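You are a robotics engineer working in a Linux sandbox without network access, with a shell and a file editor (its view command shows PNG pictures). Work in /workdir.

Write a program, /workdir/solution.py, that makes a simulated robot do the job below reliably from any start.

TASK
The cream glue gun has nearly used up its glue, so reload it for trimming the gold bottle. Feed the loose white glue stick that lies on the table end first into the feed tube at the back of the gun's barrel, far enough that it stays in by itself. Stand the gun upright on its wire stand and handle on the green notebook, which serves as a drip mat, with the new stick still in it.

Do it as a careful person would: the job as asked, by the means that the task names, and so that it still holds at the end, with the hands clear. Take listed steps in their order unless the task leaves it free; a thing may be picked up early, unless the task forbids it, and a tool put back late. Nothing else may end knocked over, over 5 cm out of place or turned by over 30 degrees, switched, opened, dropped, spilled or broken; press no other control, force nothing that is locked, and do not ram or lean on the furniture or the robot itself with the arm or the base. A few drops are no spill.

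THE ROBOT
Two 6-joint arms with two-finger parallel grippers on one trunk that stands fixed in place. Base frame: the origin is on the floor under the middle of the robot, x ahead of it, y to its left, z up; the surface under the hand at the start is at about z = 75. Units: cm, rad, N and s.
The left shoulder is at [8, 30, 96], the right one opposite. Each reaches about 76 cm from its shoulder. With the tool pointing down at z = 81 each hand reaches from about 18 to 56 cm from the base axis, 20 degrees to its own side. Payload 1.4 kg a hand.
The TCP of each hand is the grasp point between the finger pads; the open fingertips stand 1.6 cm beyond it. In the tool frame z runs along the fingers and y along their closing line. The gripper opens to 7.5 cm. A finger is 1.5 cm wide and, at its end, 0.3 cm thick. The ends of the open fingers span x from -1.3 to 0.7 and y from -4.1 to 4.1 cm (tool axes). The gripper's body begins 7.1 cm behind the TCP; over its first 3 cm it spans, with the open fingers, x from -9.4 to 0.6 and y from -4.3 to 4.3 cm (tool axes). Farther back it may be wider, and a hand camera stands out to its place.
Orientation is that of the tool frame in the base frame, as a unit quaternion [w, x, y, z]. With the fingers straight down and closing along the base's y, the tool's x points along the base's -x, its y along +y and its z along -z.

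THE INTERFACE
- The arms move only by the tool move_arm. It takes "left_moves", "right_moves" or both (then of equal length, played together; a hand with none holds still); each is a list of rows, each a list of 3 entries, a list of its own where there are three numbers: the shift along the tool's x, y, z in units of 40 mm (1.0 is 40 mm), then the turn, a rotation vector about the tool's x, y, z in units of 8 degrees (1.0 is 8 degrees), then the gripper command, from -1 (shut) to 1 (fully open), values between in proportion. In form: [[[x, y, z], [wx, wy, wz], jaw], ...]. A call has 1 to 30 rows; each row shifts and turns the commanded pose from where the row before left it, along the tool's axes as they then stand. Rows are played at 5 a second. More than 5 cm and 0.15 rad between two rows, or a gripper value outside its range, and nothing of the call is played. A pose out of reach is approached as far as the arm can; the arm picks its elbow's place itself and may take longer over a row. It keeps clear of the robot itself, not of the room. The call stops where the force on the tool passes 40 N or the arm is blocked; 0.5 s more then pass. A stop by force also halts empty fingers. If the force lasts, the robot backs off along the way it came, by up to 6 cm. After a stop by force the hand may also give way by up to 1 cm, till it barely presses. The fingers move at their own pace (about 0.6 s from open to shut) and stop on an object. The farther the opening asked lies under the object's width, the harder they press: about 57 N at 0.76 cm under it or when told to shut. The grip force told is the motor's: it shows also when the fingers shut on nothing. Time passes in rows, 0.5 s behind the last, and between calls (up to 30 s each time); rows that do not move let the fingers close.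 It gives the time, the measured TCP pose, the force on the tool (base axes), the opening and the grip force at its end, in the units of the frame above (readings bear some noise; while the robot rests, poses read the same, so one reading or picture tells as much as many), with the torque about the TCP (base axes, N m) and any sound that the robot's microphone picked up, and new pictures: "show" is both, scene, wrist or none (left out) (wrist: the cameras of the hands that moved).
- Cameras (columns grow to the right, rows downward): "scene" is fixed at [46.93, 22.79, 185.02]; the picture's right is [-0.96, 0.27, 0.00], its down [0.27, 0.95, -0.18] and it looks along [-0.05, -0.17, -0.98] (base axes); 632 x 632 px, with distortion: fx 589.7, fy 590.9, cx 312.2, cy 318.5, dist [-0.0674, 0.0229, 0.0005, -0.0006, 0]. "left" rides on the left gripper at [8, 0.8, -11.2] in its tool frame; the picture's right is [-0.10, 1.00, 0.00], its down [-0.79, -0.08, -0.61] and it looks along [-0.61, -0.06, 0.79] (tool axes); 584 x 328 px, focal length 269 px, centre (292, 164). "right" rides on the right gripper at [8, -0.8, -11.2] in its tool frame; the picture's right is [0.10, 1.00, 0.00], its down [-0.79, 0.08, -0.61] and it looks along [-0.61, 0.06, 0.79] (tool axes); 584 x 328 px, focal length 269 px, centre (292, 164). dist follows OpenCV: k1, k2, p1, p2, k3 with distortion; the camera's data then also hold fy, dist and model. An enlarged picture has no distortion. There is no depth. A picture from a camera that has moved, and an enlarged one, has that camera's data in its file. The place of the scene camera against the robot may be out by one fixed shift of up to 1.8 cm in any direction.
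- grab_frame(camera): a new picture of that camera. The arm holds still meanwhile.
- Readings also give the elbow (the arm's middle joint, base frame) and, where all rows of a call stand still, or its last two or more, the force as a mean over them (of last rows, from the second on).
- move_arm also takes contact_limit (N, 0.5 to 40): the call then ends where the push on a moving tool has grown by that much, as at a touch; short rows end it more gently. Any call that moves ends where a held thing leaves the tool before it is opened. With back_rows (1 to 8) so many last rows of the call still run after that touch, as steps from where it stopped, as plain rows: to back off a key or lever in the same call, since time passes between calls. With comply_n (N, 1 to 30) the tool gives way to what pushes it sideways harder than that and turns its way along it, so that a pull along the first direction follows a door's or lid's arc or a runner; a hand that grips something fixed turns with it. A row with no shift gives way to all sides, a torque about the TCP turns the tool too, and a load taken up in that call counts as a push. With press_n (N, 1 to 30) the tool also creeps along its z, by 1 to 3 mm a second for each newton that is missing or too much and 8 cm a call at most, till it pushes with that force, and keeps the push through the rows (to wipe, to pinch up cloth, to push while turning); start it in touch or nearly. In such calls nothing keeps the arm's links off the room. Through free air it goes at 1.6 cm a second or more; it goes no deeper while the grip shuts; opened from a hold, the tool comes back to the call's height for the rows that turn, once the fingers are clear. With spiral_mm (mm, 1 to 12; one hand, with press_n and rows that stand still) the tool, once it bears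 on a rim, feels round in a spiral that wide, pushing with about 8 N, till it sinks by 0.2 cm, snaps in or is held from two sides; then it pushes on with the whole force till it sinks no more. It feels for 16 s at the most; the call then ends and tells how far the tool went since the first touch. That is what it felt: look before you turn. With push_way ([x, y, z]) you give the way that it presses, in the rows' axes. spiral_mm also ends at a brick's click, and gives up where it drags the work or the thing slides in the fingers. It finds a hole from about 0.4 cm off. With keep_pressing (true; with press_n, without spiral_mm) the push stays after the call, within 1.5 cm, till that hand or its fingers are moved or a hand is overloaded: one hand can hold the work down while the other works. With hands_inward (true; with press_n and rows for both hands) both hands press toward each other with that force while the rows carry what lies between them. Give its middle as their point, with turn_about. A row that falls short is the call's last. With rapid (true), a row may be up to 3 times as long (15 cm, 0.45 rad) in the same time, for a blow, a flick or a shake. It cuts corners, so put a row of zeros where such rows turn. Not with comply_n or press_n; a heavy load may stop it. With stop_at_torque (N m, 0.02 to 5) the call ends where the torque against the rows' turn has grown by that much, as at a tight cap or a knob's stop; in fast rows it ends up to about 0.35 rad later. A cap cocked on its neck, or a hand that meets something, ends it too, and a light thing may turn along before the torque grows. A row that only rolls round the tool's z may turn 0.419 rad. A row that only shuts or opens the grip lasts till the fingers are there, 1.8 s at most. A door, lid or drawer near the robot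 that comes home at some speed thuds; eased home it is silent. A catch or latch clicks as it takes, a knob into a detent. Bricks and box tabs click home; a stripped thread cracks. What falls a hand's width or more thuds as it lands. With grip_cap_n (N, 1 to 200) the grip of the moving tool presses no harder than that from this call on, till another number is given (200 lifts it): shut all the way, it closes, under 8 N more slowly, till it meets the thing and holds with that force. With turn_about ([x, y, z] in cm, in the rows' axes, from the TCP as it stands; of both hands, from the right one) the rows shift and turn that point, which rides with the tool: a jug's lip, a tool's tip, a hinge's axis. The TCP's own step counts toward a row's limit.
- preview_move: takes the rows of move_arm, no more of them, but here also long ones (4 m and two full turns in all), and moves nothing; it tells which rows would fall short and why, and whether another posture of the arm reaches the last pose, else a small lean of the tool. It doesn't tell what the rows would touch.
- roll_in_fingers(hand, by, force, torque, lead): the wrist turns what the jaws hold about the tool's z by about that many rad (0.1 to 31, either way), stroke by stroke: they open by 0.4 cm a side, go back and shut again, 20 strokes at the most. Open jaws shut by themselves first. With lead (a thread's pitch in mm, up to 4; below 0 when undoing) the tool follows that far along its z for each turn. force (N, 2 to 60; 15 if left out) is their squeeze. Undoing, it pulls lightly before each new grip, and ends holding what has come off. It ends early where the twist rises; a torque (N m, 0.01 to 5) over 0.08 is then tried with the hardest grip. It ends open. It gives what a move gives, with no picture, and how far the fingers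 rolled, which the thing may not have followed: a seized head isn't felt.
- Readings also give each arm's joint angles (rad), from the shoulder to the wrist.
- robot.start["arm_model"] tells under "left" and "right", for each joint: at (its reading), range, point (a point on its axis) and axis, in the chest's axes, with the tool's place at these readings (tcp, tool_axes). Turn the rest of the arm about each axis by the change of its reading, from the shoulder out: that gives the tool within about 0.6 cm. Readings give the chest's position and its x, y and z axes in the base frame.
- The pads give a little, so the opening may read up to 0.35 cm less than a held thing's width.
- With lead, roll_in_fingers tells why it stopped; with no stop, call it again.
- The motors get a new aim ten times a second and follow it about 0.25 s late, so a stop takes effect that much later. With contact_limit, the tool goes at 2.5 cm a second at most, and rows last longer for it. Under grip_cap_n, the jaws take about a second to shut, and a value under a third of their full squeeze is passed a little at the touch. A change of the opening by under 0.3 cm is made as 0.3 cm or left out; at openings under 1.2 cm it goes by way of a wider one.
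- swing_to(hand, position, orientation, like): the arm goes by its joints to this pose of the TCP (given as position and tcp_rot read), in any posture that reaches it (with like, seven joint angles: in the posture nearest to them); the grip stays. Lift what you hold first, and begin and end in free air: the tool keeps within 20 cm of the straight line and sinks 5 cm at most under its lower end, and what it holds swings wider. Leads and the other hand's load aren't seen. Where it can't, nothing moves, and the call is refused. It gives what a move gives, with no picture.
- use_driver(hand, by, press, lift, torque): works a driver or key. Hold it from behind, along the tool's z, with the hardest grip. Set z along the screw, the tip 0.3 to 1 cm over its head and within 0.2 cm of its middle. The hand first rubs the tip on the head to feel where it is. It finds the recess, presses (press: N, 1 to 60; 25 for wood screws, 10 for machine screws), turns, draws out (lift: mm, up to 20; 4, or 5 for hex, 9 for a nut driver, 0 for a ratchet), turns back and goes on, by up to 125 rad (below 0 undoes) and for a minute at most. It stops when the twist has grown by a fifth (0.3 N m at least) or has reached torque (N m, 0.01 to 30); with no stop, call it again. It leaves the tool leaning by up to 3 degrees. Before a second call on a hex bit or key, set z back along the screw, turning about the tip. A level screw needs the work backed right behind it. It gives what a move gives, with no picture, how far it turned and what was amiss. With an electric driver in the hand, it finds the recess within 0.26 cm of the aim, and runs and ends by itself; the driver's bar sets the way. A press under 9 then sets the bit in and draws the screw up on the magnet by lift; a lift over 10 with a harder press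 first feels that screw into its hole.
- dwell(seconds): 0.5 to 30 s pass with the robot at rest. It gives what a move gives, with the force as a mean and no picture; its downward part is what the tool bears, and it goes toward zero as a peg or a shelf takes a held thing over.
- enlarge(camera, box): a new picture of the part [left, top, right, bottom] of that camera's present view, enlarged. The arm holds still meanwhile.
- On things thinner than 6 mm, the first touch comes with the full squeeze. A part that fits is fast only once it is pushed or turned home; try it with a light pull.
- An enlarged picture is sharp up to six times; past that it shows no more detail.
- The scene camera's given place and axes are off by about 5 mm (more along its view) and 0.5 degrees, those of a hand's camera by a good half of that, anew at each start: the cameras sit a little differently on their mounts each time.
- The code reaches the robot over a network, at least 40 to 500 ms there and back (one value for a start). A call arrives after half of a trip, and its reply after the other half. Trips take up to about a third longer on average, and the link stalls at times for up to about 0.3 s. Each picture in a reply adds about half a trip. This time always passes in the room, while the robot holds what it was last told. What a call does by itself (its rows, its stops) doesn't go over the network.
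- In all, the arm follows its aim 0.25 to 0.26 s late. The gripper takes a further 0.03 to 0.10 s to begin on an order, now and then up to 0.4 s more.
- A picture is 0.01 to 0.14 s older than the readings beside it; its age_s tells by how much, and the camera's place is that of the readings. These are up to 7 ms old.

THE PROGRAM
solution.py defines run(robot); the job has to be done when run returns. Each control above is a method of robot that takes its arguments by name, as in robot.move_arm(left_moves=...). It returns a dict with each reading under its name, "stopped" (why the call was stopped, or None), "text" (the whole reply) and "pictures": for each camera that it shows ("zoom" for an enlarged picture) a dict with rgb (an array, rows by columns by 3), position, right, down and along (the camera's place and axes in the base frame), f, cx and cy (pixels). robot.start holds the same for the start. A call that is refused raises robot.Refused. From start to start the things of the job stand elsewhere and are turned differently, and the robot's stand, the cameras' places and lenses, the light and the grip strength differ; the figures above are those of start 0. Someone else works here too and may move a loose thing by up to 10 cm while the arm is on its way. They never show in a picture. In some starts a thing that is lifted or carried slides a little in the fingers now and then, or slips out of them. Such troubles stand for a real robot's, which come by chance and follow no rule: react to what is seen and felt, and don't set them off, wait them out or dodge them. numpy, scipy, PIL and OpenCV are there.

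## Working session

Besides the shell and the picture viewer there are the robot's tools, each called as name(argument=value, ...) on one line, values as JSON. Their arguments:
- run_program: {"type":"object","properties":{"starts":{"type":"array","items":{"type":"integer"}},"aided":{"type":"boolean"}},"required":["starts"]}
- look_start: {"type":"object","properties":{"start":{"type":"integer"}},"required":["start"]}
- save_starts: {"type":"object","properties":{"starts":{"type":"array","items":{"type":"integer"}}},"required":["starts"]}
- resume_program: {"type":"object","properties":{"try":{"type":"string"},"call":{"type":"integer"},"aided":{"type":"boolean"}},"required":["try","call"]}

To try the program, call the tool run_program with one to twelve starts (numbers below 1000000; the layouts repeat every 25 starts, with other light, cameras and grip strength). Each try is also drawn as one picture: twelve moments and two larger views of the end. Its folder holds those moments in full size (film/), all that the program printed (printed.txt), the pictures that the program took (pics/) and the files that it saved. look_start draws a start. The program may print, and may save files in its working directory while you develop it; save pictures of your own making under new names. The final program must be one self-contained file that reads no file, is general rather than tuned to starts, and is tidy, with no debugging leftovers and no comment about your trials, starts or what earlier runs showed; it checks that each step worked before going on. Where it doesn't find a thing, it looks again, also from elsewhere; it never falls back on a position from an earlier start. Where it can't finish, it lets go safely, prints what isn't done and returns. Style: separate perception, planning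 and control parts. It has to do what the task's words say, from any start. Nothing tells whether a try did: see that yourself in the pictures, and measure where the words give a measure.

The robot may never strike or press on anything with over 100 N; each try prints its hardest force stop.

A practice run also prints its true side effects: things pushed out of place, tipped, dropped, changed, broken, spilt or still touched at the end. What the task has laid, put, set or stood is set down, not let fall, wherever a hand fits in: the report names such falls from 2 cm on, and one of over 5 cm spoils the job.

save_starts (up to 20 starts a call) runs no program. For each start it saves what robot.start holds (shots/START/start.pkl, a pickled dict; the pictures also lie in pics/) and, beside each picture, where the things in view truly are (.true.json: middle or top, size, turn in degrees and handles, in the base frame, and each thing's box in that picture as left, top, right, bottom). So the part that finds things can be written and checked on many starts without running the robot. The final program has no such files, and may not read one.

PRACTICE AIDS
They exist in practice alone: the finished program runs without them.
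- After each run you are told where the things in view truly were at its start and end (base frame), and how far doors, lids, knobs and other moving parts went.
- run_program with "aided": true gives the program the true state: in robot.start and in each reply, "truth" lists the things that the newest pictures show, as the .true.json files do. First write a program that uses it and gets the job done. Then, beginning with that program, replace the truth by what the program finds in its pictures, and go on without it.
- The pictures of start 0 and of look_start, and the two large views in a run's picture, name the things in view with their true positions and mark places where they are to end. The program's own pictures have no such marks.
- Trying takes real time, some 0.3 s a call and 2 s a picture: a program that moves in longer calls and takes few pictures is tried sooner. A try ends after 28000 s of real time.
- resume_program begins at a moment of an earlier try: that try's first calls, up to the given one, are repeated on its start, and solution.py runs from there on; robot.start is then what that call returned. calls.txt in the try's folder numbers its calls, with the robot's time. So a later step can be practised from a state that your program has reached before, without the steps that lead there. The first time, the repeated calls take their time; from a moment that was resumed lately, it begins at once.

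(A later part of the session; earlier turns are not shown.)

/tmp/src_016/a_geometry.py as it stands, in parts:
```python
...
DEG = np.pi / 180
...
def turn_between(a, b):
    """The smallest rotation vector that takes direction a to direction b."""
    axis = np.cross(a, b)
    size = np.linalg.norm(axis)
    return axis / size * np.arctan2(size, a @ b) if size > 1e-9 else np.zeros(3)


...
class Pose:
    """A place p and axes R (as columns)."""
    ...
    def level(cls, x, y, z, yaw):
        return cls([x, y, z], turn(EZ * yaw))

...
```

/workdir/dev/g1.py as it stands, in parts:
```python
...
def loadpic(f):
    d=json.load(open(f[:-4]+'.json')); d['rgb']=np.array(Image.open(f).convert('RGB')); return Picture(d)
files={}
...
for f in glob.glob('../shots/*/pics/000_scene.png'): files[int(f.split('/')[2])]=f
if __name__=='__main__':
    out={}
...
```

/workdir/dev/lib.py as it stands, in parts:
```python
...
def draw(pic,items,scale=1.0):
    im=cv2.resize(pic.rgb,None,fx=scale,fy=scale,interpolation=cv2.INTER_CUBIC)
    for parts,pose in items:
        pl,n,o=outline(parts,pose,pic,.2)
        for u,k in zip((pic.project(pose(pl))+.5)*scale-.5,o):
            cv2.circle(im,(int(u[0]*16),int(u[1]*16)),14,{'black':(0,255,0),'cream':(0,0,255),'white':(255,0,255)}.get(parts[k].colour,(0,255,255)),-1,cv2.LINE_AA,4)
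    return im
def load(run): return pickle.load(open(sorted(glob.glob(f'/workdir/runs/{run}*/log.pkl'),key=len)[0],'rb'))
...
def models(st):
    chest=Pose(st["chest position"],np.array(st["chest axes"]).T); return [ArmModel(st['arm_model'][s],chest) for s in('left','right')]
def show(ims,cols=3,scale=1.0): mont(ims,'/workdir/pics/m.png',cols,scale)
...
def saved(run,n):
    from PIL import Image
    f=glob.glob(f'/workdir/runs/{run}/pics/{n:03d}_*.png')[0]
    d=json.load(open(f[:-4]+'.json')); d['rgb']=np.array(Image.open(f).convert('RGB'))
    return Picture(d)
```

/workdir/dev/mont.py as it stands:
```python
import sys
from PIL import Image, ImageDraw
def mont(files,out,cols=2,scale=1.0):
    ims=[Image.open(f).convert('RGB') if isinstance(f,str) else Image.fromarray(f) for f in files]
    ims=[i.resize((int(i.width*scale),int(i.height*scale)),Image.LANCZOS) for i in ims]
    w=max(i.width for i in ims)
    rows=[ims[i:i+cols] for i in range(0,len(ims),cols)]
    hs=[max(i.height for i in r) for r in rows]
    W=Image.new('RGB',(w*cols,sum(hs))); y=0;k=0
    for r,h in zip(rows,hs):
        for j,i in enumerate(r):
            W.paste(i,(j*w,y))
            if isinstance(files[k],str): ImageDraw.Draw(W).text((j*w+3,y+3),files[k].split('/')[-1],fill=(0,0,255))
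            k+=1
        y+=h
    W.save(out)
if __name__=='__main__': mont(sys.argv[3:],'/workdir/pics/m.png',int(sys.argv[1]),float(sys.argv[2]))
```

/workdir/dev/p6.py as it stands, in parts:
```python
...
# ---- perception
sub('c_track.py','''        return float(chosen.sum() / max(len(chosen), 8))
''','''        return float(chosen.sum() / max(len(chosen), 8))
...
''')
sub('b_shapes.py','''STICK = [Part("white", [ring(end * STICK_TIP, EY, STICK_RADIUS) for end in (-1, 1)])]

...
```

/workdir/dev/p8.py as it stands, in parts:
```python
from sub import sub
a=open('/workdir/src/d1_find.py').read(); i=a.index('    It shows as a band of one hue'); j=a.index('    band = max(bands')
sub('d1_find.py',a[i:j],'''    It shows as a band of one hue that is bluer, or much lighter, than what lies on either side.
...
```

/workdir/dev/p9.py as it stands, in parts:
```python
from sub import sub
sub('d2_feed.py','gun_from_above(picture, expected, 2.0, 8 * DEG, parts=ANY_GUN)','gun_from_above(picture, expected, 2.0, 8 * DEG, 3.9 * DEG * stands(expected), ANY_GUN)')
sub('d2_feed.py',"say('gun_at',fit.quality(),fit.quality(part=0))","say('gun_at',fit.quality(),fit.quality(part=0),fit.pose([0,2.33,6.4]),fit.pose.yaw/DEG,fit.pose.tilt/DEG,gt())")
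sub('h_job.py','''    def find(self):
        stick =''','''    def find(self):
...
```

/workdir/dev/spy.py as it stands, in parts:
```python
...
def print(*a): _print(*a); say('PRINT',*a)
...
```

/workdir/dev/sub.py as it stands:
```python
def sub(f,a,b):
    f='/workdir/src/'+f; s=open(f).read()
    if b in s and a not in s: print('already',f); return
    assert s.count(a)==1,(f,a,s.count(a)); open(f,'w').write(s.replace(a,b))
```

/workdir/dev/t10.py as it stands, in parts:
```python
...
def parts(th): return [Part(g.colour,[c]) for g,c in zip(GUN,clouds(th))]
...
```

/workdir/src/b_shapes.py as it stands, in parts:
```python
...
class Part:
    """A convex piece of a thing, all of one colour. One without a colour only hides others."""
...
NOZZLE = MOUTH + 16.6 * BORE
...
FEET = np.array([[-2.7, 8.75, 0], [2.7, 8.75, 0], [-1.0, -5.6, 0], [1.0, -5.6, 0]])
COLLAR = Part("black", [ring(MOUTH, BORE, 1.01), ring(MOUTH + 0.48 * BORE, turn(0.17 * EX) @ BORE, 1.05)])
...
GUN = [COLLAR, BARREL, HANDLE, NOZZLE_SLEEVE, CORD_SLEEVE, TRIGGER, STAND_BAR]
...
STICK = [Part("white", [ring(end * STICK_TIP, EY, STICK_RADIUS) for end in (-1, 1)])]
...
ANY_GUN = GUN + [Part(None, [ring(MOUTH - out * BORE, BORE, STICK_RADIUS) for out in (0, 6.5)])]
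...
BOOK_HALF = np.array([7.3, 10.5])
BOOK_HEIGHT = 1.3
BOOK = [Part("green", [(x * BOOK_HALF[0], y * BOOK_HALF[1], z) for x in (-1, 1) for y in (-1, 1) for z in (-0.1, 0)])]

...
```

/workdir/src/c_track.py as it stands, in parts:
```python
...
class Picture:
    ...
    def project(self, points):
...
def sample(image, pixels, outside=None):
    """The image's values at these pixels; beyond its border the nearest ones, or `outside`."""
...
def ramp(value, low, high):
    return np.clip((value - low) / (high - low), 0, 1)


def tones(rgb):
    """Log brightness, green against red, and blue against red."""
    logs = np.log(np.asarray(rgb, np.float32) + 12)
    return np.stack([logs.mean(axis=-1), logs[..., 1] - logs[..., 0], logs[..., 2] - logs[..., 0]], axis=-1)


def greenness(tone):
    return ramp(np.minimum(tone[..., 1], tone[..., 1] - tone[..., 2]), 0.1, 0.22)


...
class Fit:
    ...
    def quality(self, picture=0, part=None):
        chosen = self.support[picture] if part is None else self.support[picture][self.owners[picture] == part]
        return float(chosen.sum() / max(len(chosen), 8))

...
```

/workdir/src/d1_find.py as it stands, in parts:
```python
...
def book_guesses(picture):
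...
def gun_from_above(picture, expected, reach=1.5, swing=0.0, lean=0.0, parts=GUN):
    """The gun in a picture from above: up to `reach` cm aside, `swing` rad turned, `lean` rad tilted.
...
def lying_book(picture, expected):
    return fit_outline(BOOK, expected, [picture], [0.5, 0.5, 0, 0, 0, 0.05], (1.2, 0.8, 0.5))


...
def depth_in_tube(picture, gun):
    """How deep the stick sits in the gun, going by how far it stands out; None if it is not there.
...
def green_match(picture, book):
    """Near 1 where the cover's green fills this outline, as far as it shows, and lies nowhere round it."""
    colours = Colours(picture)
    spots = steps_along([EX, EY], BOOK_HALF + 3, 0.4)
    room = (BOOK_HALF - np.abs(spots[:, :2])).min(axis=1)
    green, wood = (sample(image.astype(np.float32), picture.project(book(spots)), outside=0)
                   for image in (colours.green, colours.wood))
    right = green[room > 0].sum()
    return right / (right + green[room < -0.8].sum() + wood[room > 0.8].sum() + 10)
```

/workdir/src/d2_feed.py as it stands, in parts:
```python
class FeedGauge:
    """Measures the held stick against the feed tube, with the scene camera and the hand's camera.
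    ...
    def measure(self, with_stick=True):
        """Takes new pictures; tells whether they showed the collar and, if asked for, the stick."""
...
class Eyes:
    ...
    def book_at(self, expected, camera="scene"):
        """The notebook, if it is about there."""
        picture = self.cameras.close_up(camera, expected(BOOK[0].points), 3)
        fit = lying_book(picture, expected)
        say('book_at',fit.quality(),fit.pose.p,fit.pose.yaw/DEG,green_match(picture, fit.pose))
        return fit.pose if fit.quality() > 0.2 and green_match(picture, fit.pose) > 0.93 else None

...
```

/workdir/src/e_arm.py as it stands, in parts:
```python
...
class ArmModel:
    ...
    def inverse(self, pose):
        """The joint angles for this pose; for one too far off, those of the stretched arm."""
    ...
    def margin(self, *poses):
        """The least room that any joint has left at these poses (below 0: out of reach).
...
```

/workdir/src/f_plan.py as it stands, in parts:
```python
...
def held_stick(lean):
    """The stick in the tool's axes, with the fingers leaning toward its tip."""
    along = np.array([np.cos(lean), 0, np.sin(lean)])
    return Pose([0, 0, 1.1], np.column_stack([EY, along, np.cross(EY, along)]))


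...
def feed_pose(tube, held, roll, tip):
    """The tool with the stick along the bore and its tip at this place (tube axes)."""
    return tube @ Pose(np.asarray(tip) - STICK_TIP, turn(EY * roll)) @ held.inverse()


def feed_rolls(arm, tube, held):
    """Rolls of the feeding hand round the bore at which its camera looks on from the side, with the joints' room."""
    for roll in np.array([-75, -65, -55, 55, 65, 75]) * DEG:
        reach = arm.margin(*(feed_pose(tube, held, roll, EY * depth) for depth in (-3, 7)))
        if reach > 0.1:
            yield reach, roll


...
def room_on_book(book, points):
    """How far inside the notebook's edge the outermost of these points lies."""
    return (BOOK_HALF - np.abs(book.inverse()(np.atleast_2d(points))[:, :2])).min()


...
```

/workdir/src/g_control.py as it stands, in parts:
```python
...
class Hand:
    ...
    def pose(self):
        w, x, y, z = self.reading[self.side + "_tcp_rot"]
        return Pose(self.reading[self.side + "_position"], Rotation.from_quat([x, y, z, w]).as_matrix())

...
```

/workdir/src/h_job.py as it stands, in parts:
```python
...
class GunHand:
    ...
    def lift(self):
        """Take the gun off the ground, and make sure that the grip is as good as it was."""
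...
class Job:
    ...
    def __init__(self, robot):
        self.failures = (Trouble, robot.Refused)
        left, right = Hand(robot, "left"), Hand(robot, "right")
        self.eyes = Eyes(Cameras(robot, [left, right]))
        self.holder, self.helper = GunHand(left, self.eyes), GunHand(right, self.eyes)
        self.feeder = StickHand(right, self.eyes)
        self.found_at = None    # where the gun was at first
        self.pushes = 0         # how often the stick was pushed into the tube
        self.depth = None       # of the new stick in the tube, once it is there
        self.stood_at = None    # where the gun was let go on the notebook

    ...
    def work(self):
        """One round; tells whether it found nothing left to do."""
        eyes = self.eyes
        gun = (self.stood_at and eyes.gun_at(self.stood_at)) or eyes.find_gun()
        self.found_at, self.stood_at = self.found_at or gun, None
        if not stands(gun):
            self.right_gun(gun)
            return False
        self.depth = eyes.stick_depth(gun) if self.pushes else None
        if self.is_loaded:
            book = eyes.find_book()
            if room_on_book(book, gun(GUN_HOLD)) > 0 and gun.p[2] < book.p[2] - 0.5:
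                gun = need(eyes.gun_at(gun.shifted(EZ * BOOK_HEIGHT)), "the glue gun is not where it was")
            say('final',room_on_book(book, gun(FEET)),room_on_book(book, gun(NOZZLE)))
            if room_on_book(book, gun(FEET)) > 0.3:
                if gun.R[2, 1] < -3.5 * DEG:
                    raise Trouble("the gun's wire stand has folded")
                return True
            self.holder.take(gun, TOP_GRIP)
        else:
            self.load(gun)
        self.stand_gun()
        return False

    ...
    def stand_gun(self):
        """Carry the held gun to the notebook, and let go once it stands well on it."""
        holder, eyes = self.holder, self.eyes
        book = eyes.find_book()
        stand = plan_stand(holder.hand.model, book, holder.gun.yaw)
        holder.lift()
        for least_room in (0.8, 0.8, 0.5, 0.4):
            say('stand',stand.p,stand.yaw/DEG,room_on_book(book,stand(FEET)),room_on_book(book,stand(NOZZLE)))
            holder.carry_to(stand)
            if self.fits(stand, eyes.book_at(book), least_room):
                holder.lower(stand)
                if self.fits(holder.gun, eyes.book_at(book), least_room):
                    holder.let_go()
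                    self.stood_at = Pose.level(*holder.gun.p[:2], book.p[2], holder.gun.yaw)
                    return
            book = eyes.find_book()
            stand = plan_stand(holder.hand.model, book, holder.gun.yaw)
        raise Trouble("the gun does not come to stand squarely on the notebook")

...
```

View /workdir/pics/m.png

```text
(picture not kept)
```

```bash
cd /workdir/dev; export OMP_NUM_THREADS=1 OPENBLAS_NUM_THREADS=1; cat ../runs/029_start16/pics/055_zoom.json; echo; cat > g2.py <<'E'
exec(open('lib.py').read())
r='029_start16'
gun=Pose.level(57,-4.63,75,0)
p=saved(r,5); gun=gun_from_above(p,gun,2.0,8*DEG,3.9*DEG,ANY_GUN).pose; print(gun.p)
mount=Pose([8,-.8,-11.2],Rotation.from_matrix(np.array([[.1,1,0],[-.79,.08,-.61],[-.61,.06,.79]]).T).as_matrix())
class H: side='right'
class C:
    def close_up(s,name,*a): return s.s if name=='scene' else s.w
h,c=H(),C(); g=FeedGauge(c,h,gun,held_stick(28*DEG))
_fo=fit_outline
def fit_outline(parts,*a,**k):
    f=_fo(parts,*a,**k); Q.append((len(parts),parts[0].colour[0],[round(f.quality(i),2) for i in range(len(f.support))])); return f
ims=[]
for n in (54,59,62,66,69,73,76,80):
    c.s,c.w=saved(r,n),saved(r,n+1); h.pose=c.w.pose@mount.inverse(); Q=[]
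    ok=g.measure(); sl=np.linalg.norm(turn_between(h.pose.R@g.held.R[:,1],g.way))/DEG
    print(n,ok,g.tip,'slant %.1f'%sl,'gun',g.gun.p,round(g.gun.yaw/DEG,1),round(g.gun.tilt/DEG,1),Q[-7:])
    if n in(62,69,80): ims.append(cv2.resize(draw(c.s,[(GUN,g.gun),(STICK,g.skew@h.pose@g.held)]),(500,500)))
show(ims,3)
E
python3 g2.py
```

```text
{"position": [39.21, -6.55, 96.64], "right": [0.3755, 0.5725, 0.7288], "down": [-0.0579, -0.7704, 0.635], "along": [0.9249, -0.2808, -0.2561], "f": 572.7, "cx": 426.2, "cy": 349.3, "age_s": 0.024}
[56.16 -4.57 75.  ]
gauge True [0.69, 0.97, 0.73]
gauge stick True 0.7351453093055236 0.7963412325385487
54 True [-4.85 -1.49  1.2 ] slant 5.1 gun [56.16 -4.62 75.  ] 1.3 0.3 [(1, 'b', [0.97]), (7, 'b', [0.69]), (7, 'b', [0.69]), (7, 'b', [0.69]), (1, 'b', [0.73]), (1, 'w', [0.82]), (1, 'w', [0.74, 0.8])]
gauge False [0.85, 0.95, 0.96]
gauge stick False 0.5668300594359039 0.7632259255590247
59 True [-0.11 -1.76 -0.55] slant 3.8 gun [56.15 -4.64 75.  ] 0.6 0.3 [(7, 'b', [0.32]), (1, 'b', [0.95]), (7, 'b', [0.85]), (1, 'b', [0.96]), (1, 'w', [0.57, 0.76])]
gauge False [0.85, 0.96, 0.96]
gauge stick False 0.5555823123586688 0.7211690175734018
62 True [ 0.06 -1.01 -0.3 ] slant 3.0 gun [56.15 -4.65 75.  ] 1.3 0.3 [(7, 'b', [0.31]), (1, 'b', [0.96]), (7, 'b', [0.85]), (1, 'b', [0.96]), (1, 'w', [0.56, 0.72])]
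gauge False [0.85, 0.96, 0.96]
gauge stick False 0.5661864699903932 0.7246083700820255
66 True [ 0.16 -1.13 -0.34] slant 3.6 gun [56.15 -4.66 75.  ] 0.8 0.3 [(7, 'b', [0.31]), (1, 'b', [0.96]), (7, 'b', [0.85]), (1, 'b', [0.96]), (1, 'w', [0.57, 0.72])]
gauge False [0.86, 0.95, 0.97]
gauge stick False 0.56266838207848 0.7286875848817111
69 True [ 0.18 -1.02 -0.27] slant 3.7 gun [56.14 -4.66 75.  ] 0.3 0.3 [(7, 'b', [0.31]), (1, 'b', [0.95]), (7, 'b', [0.86]), (1, 'b', [0.97]), (1, 'w', [0.56, 0.73])]
gauge False [0.86, 0.96, 0.96]
gauge stick False 0.544371224404163 0.7177192934391738
73 True [-0.   -1.13 -0.29] slant 3.6 gun [56.14 -4.67 75.  ] 1.2 0.3 [(7, 'b', [0.31]), (1, 'b', [0.96]), (7, 'b', [0.86]), (1, 'b', [0.96]), (1, 'w', [0.54, 0.72])]
gauge False [0.85, 0.95, 0.96]
gauge stick False 0.5686100225663768 0.7387176444512593
76 True [ 0.22 -1.02 -0.4 ] slant 3.4 gun [56.14 -4.68 75.  ] 0.5 0.3 [(7, 'b', [0.31]), (1, 'b', [0.95]), (7, 'b', [0.85]), (1, 'b', [0.96]), (1, 'w', [0.57, 0.74])]
gauge False [0.85, 0.96, 0.96]
gauge stick False 0.5650576970807552 0.7271164784246392
80 True [ 0.18 -1.03 -0.31] slant 3.6 gun [56.14 -4.68 75.  ] 0.7 0.3 [(7, 'b', [0.31]), (1, 'b', [0.96]), (7, 'b', [0.85]), (1, 'b', [0.96]), (1, 'w', [0.57, 0.73])]
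```

View /workdir/pics/m.png

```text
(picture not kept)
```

```bash
cd /workdir/dev; export OMP_NUM_THREADS=1 OPENBLAS_NUM_THREADS=1
cat > g3.py <<'E'
src=open('g2.py').read().replace("    print(n,ok","    st=pickle.load(open('../shots/216/start.pkl','rb')); A=models(st)[1]; goal=feed_pose(g.tube,g.held,-65*DEG,[0,-.7,0]); print('  q',A.inverse(h.pose),'m %.2f'%A.margin(h.pose),'goal',A.inverse(goal),'m %.2f'%A.margin(goal),[(round(a,2),round(b/DEG)) for a,b in feed_rolls(A,g.tube,g.held)],g.held.p,g.held.R[:,1])\n    0 and print(n,ok").replace("r='029_start16'","r='029_start16'\nsay=lambda *a:None")
exec(src); print(A.limits.T)
E
python3 g3.py
```

```text
[56.16 -4.57 75.  ]
  q [ 0.33  0.3   2.05 -0.15  1.59  1.24] m 0.82 goal [ 0.29  0.47  1.92 -0.21  1.57  1.31] m 0.75 [(np.float64(0.77), -75), (np.float64(0.67), -65), (np.float64(0.56), -55)] [-0.02 -0.27  1.38] [0.87 0.   0.49]
  q [ 0.25  0.48  1.89 -0.16  1.48  1.28] m 0.78 goal [ 0.31  0.47  1.91 -0.19  1.59  1.32] m 0.74 [(np.float64(0.76), -75), (np.float64(0.66), -65), (np.float64(0.55), -55)] [-0.11 -0.26  1.57] [ 0.88 -0.    0.48]
  q [ 0.27  0.49  1.88 -0.18  1.5   1.29] m 0.77 goal [ 0.31  0.47  1.91 -0.19  1.58  1.31] m 0.75 [(np.float64(0.77), -75), (np.float64(0.66), -65), (np.float64(0.55), -55)] [-0.05 -0.27  1.44] [0.87 0.   0.49]
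  q [ 0.27  0.49  1.89 -0.19  1.49  1.29] m 0.77 goal [ 0.31  0.47  1.91 -0.19  1.59  1.32] m 0.74 [(np.float64(0.77), -75), (np.float64(0.66), -65), (np.float64(0.55), -55)] [-0.08 -0.27  1.52] [0.88 0.   0.48]
  q [ 0.27  0.49  1.88 -0.18  1.5   1.3 ] m 0.76 goal [ 0.31  0.47  1.92 -0.2   1.6   1.32] m 0.74 [(np.float64(0.76), -75), (np.float64(0.65), -65), (np.float64(0.54), -55)] [-0.09 -0.26  1.54] [ 0.88 -0.    0.47]
  q [ 0.27  0.49  1.87 -0.16  1.49  1.29] m 0.77 goal [ 0.31  0.47  1.91 -0.19  1.58  1.31] m 0.75 [(np.float64(0.77), -75), (np.float64(0.66), -65), (np.float64(0.55), -55)] [-0.06 -0.27  1.47] [0.87 0.   0.49]
  q [ 0.27  0.5   1.89 -0.2   1.5   1.3 ] m 0.76 goal [ 0.31  0.47  1.92 -0.21  1.59  1.32] m 0.74 [(np.float64(0.76), -75), (np.float64(0.66), -65), (np.float64(0.55), -55)] [-0.08 -0.26  1.5 ] [ 0.88 -0.    0.48]
  q [ 0.27  0.5   1.88 -0.18  1.5   1.29] m 0.77 goal [ 0.31  0.47  1.92 -0.2   1.59  1.32] m 0.74 [(np.float64(0.77), -75), (np.float64(0.66), -65), (np.float64(0.55), -55)] [-0.07 -0.27  1.47] [0.88 0.   0.48]
[[-2.58 -1.54  0.49 -1.54  0.03 -2.06]
 [ 3.02  2.06  3.05  1.54  3.11  2.06]]
```

```bash
cd /workdir/dev; export OMP_NUM_THREADS=1 OPENBLAS_NUM_THREADS=1; cat > g4.py <<'E'
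exec(open('g1.py').read().split("if __name__")[0])
say=lambda *a:None
old=greenness
def new(tone):
    green,blue=tone[...,1],tone[...,2]
    return ramp(np.min([green+0.05,green-0.5*blue,green-blue],axis=0),0.07,0.14)
# neutral tones in all cameras
for cam in('scene','left','right'):
    v=[]
    for s,f in files.items():
        p=loadpic(f.replace('scene',cam)); tone=tones(cv2.GaussianBlur(p.rgb.astype(np.float32),(0,0),0.7))
        m=np.min([tone[...,1]+.05,tone[...,1]-.5*tone[...,2],tone[...,1]-tone[...,2]],axis=0)
        n=(np.abs(tone[...,1])<.2)&(np.abs(tone[...,2])<.3)&(m<.1)
        v.append(np.percentile(m[n],90))
    print(cam,np.percentile(v,[50,95,100]))
for d in sorted(glob.glob('../runs/02[289]_start*')):
    r=d.split('/')[-1]
    sc=sorted(int(os.path.basename(f)[:3]) for f in glob.glob(d+'/pics/*_scene.png')); zs=sorted(int(os.path.basename(f)[:3]) for f in glob.glob(d+'/pics/*_zoom.png'))
    row=r
    for greenness in(old,new):
        b=book_guesses(saved(r,sc[-1]))[0]; p=saved(r,sc[-1]+1); f=lying_book(p,b); b=f.pose
        row+=' | end %.2f %.3f'%(f.quality(),green_match(p,b))
        same=[n for n in zs[-12:] if n<sc[-1] and abs(saved(r,n).focal[0]/p.focal[0]-1)<.025 and np.abs(saved(r,n).project(b.p)-p.project(b.p)).max()<8]
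        q=[(lying_book(saved(r,n),b).quality(),green_match(saved(r,n),b)) for n in same]
        if q: row+=' worst %.2f %.3f'%tuple(np.min(q,axis=0))
        row+=' '+str(b.p[:2].round(1))
    print(row)
E
python3 g4.py
```

```text
scene [0.01 0.03 0.04]
left [0.   0.03 0.06]
right [0.01 0.03 0.04]
022_start75 | end 0.57 0.992 worst 0.46 0.988 [54.5 34.7] | end 0.59 0.992 worst 0.47 0.987 [54.5 34.8]
022_start76 | end 0.57 0.991 worst 0.45 0.982 [54.6 38.3] | end 0.53 0.991 worst 0.44 0.986 [55.  38.6]
022_start77 | end 0.46 0.990 worst 0.38 0.986 [45.2 27.9] | end 0.49 0.990 worst 0.42 0.987 [45.2 27.9]
022_start78 | end 0.42 0.991 [48.1 25.9] | end 0.50 0.992 [48.1 25.9]
028_start79 | end 0.55 0.992 worst 0.45 0.989 [64.6 27.2] | end 0.53 0.992 worst 0.52 0.990 [64.8 27.1]
028_start80 | end 0.55 0.992 worst 0.49 0.986 [42.  23.9] | end 0.56 0.992 worst 0.49 0.986 [41.9 24.3]
028_start81 | end 0.50 0.990 [59.  31.9] | end 0.50 0.990 [59.  31.9]
028_start82 | end 0.61 0.989 worst 0.52 0.987 [48.3 30.8] | end 0.67 0.991 worst 0.56 0.987 [48.2 30.8]
028_start83 | end 0.74 0.992 worst 0.57 0.988 [57.2 23.8] | end 0.78 0.992 worst 0.60 0.988 [57.2 23.8]
028_start84 | end 0.47 0.989 worst 0.30 0.980 [59.  31.5] | end 0.54 0.991 worst 0.48 0.987 [59.  31.5]
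028_start85 | end 0.49 0.989 worst 0.46 0.988 [56.6 29.1] | end 0.50 0.990 worst 0.50 0.989 [56.7 29.1]
028_start86 | end 0.74 0.993 worst 0.60 0.975 [59.1 33.1] | end 0.78 0.993 worst 0.64 0.978 [59.1 33.1]
028_start87 | end 0.64 0.993 worst 0.58 0.989 [48.2 38.3] | end 0.65 0.993 worst 0.58 0.988 [48.1 38.7]
029_start13 | end 0.46 0.992 worst 0.35 0.978 [45.  28.3] | end 0.51 0.992 worst 0.37 0.977 [44.9 27.9]
029_start14 | end 0.47 0.988 worst 0.37 0.958 [70.4 36.8] | end 0.52 0.990 worst 0.47 0.963 [70.4 36.8]
029_start15 | end 0.37 0.990 worst 0.40 0.987 [53.4 42.1] | end 0.46 0.991 worst 0.51 0.989 [53.4 41.9]
029_start16 | end 0.54 0.992 worst 0.52 0.987 [49.8 33.6] | end 0.56 0.991 worst 0.55 0.987 [49.8 33.6]
029_start17 | end 0.60 0.992 worst 0.52 0.990 [45.8 42.6] | end 0.61 0.992 worst 0.53 0.990 [45.8 42.6]
029_start18 | end 0.55 0.992 worst 0.45 0.989 [60.1 37.5] | end 0.66 0.992 worst 0.56 0.990 [60.1 37.4]
029_start19 | end 0.52 0.990 worst 0.54 0.995 [52.1 38.7] | end 0.52 0.991 worst 0.55 0.995 [52.1 38.7]
029_start20 | end 0.53 0.990 [55.6 28.6] | end 0.53 0.990 [55.5 28.7]
029_start21 | end 0.57 0.991 [59.  31.2] | end 0.69 0.992 [59.1 31.4]
029_start22 | end 0.69 0.991 worst 0.54 0.988 [46.1 24.7] | end 0.65 0.991 worst 0.51 0.989 [46.1 24.7]
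029_start23 | end 0.59 0.992 worst 0.53 0.990 [45.1 28.4] | end 0.56 0.992 worst 0.53 0.991 [45.  28.6]
029_start24 | end 0.35 0.941 worst 0.18 0.930 [68.6 38.2] | end 0.57 0.970 worst 0.37 0.958 [68.6 38.2]
```

```bash
cd /workdir/dev; export OMP_NUM_THREADS=1 OPENBLAS_NUM_THREADS=1; cat sub.py; grep -n "green_match\|room_on_book(book, gun(FEET)) > 0.3" ../src/*.py; python3 - <<'E'
from sub import sub
sub('c_track.py','''    return ramp(np.minimum(tone[..., 1], tone[..., 1] - tone[..., 2]), 0.1, 0.22)
''','''    """Near 1 for the cover's green, also where warm light or a sheen makes it pale."""
    green, blue = tone[..., 1], tone[..., 2]
    return ramp(np.min([green + 0.05, green - 0.5 * blue, green - blue], axis=0), 0.07, 0.14)
''')
sub('d1_find.py','''    green, wood = (sample(image.astype(np.float32), picture.project(book(spots)), outside=0)
                   for image in (colours.green, colours.wood))
''','''    green, wood = (sample(image.astype(np.float32), picture.project(book(spots)), outside)
                   for image, outside in ((colours.green, 0), (colours.wood, 0.12)))
''')
sub('d2_feed.py','green_match(picture, fit.pose) > 0.93','green_match(picture, fit.pose) > 0.9')
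sub('h_job.py','''        self.depth = None       # of the new stick''','''        self.placings = 0       # how often the gun was carried to the notebook
        self.depth = None       # of the new stick''')
sub('h_job.py','''            if room_on_book(book, gun(FEET)) > 0.3:
''','''            if room_on_book(book, gun(FEET)) > 0.3 and (room_on_book(book, gun(NOZZLE)) > 0 or self.placings >= 2):
''')
sub('h_job.py','''        holder.lift()
        for least_room''','''        holder.lift()
        self.placings += 1
        for least_room''')
E
cat > g5.py <<'E'
exec(open('lib.py').read()); import os
say=lambda *a:None
D={13:([44.5,28.3],131,[44.7,28.7]),14:([71.2,35.9],70,[71.3,35.8]),15:([53.1,42.3],65,[53.3,41.6]),16:([50.9,33.8],42,[51.1,33.8]),17:([47.1,42.5],139,[47.3,42.3]),18:([61.3,37.6],84,[61.4,37.6]),19:([52.0,39.0],65,[52.0,38.5]),20:([56.4,28.4],114,[55.7,28.8]),21:([59.7,31.8],39,[59.6,31.3]),22:([46.6,25.1],96,[46.6,24.9]),23:([46.9,28.7],83,[46.4,28.5]),24:([64.7,37.8],67,[67.3,37.7])}
r='029_start24'; g=book_guesses(saved(r,122))[0]; p=saved(r,123); print('corner',green_match(p,lying_book(p,g).pose))
for s,(t,yaw,bk) in D.items():
    r=f'029_start{s}'; sc=max(int(os.path.basename(f)[:3]) for f in glob.glob(f'../runs/{r}/pics/*_scene.png'))
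    gun=Pose.level(t[0]+3.43*np.sin(yaw*DEG),t[1]-3.43*np.cos(yaw*DEG),76.3,yaw*DEG)
    f=gun_from_above(saved(r,sc-2),gun,2.0,8*DEG,3.9*DEG,ANY_GUN); off=(f.pose.p-gun.p)[:2]
    p=saved(r,sc-1); dep=depth_in_tube(p,fit_outline([COLLAR],f.pose,[p],[.3,.3,0,0,0,0],(.4,.2)).pose)
    row='%d gunq %.2f depth %.2f'%(s,f.quality(),dep or 0); b=book_guesses(saved(r,sc))[0]; p=saved(r,sc+1)
    for low in(-.1,-.6,-1.2):
        BOOK=[Part("green",[(x*7.3,y*10.5,z) for x in(-1,1) for y in(-1,1) for z in(low,0)])]
        fb=lying_book(p,b); row+=' | q %.2f err %.2f'%(fb.quality(),np.linalg.norm(fb.pose.p[:2]-off-bk))
    print(row)
E
python3 g5.py
```

```text
def sub(f,a,b):
    f='/workdir/src/'+f; s=open(f).read()
    if b in s and a not in s: print('already',f); return
    assert s.count(a)==1,(f,a,s.count(a)); open(f,'w').write(s.replace(a,b))
../src/d1_find.py:173:def green_match(picture, book):
../src/d2_feed.py:119:        say('book_at',fit.quality(),fit.pose.p,fit.pose.yaw/DEG,green_match(picture, fit.pose))
../src/d2_feed.py:120:        return fit.pose if fit.quality() > 0.2 and green_match(picture, fit.pose) > 0.93 else None
../src/h_job.py:444:            if room_on_book(book, gun(FEET)) > 0.3:
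corner 0.62114495
13 gunq 0.78 depth 3.95 | q 0.51 err 0.58 | q 0.54 err 0.51 | q 0.62 err 0.46
14 gunq 0.69 depth 4.80 | q 0.52 err 0.20 | q 0.56 err 0.19 | q 0.61 err 0.16
15 gunq 0.67 depth 3.95 | q 0.46 err 0.15 | q 0.49 err 0.16 | q 0.51 err 0.16
16 gunq 0.66 depth 3.50 | q 0.56 err 0.46 | q 0.65 err 0.28 | q 0.70 err 0.27
17 gunq 0.76 depth 3.80 | q 0.61 err 0.48 | q 0.61 err 0.48 | q 0.62 err 0.48
18 gunq 0.76 depth 3.50 | q 0.66 err 0.07 | q 0.67 err 0.45 | q 0.68 err 0.39
19 gunq 0.75 depth 3.80 | q 0.52 err 0.53 | q 0.53 err 0.53 | q 0.53 err 0.53
20 gunq 0.74 depth 4.15 | q 0.53 err 0.54 | q 0.66 err 0.36 | q 0.80 err 0.22
21 gunq 0.76 depth 3.75 | q 0.69 err 0.53 | q 0.69 err 0.53 | q 0.69 err 0.53
22 gunq 0.73 depth 3.60 | q 0.65 err 0.41 | q 0.68 err 0.40 | q 0.75 err 0.39
23 gunq 0.72 depth 3.55 | q 0.56 err 0.20 | q 0.73 err 0.29 | q 0.87 err 0.42
24 gunq 0.65 depth 3.95 | q 0.57 err 0.57 | q 0.67 err 0.48 | q 0.72 err 0.45
```

```bash
cd /workdir/dev; python3 - <<'E'
from sub import sub
sub('b_shapes.py','''BOOK = [Part("green", [(x * BOOK_HALF[0], y * BOOK_HALF[1], z) for x in (-1, 1) for y in (-1, 1) for z in (-0.1, 0)])]''',
'''BOOK = [Part("green", np.array(list(product((-1, 1), (-1, 1), (-1, 0)))) * [*BOOK_HALF, BOOK_HEIGHT])]''')
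E
grep -n "say(" ../src/h_job.py | cut -c1-220 | head -12; cd ..; cat dev/mk.sh; sh dev/mk.sh dev/none.py; wc -l solution.py
```

```text
55:            say('pick failed',hand.gap)
78:        say('down',aside,along,_)
106:        say('tip',gauge.tip,gauge.held(STICK_TIP),gauge.held.R[:,1])
112:            say('tip',gauge.tip,slant/DEG)
133:            say('dab',gauge.tip)
140:            say('entered?',gauge.tip,tdepth())
168:            say('push',force,progress,depth,'true',tdepth(),gauge.tip)
282:        say('gripped',hand.gap)
307:        say('lifted',gap,self.hand.gap,gt())
343:            say('lower',hand.pose.p-tool.p,height-hand.pose.p[2],gt())
347:        say('rested',hand.pose.p-tool.p,gt())
444:            say('final',room_on_book(book, gun(FEET)),room_on_book(book, gun(NOZZLE)))
#!/bin/bash
cd /workdir; cat src/*.py dev/spy.py "$@" > solution.py; echo "run=_wrap(run)" >> solution.py; python3 -c "import solution"
1845 solution.py
```

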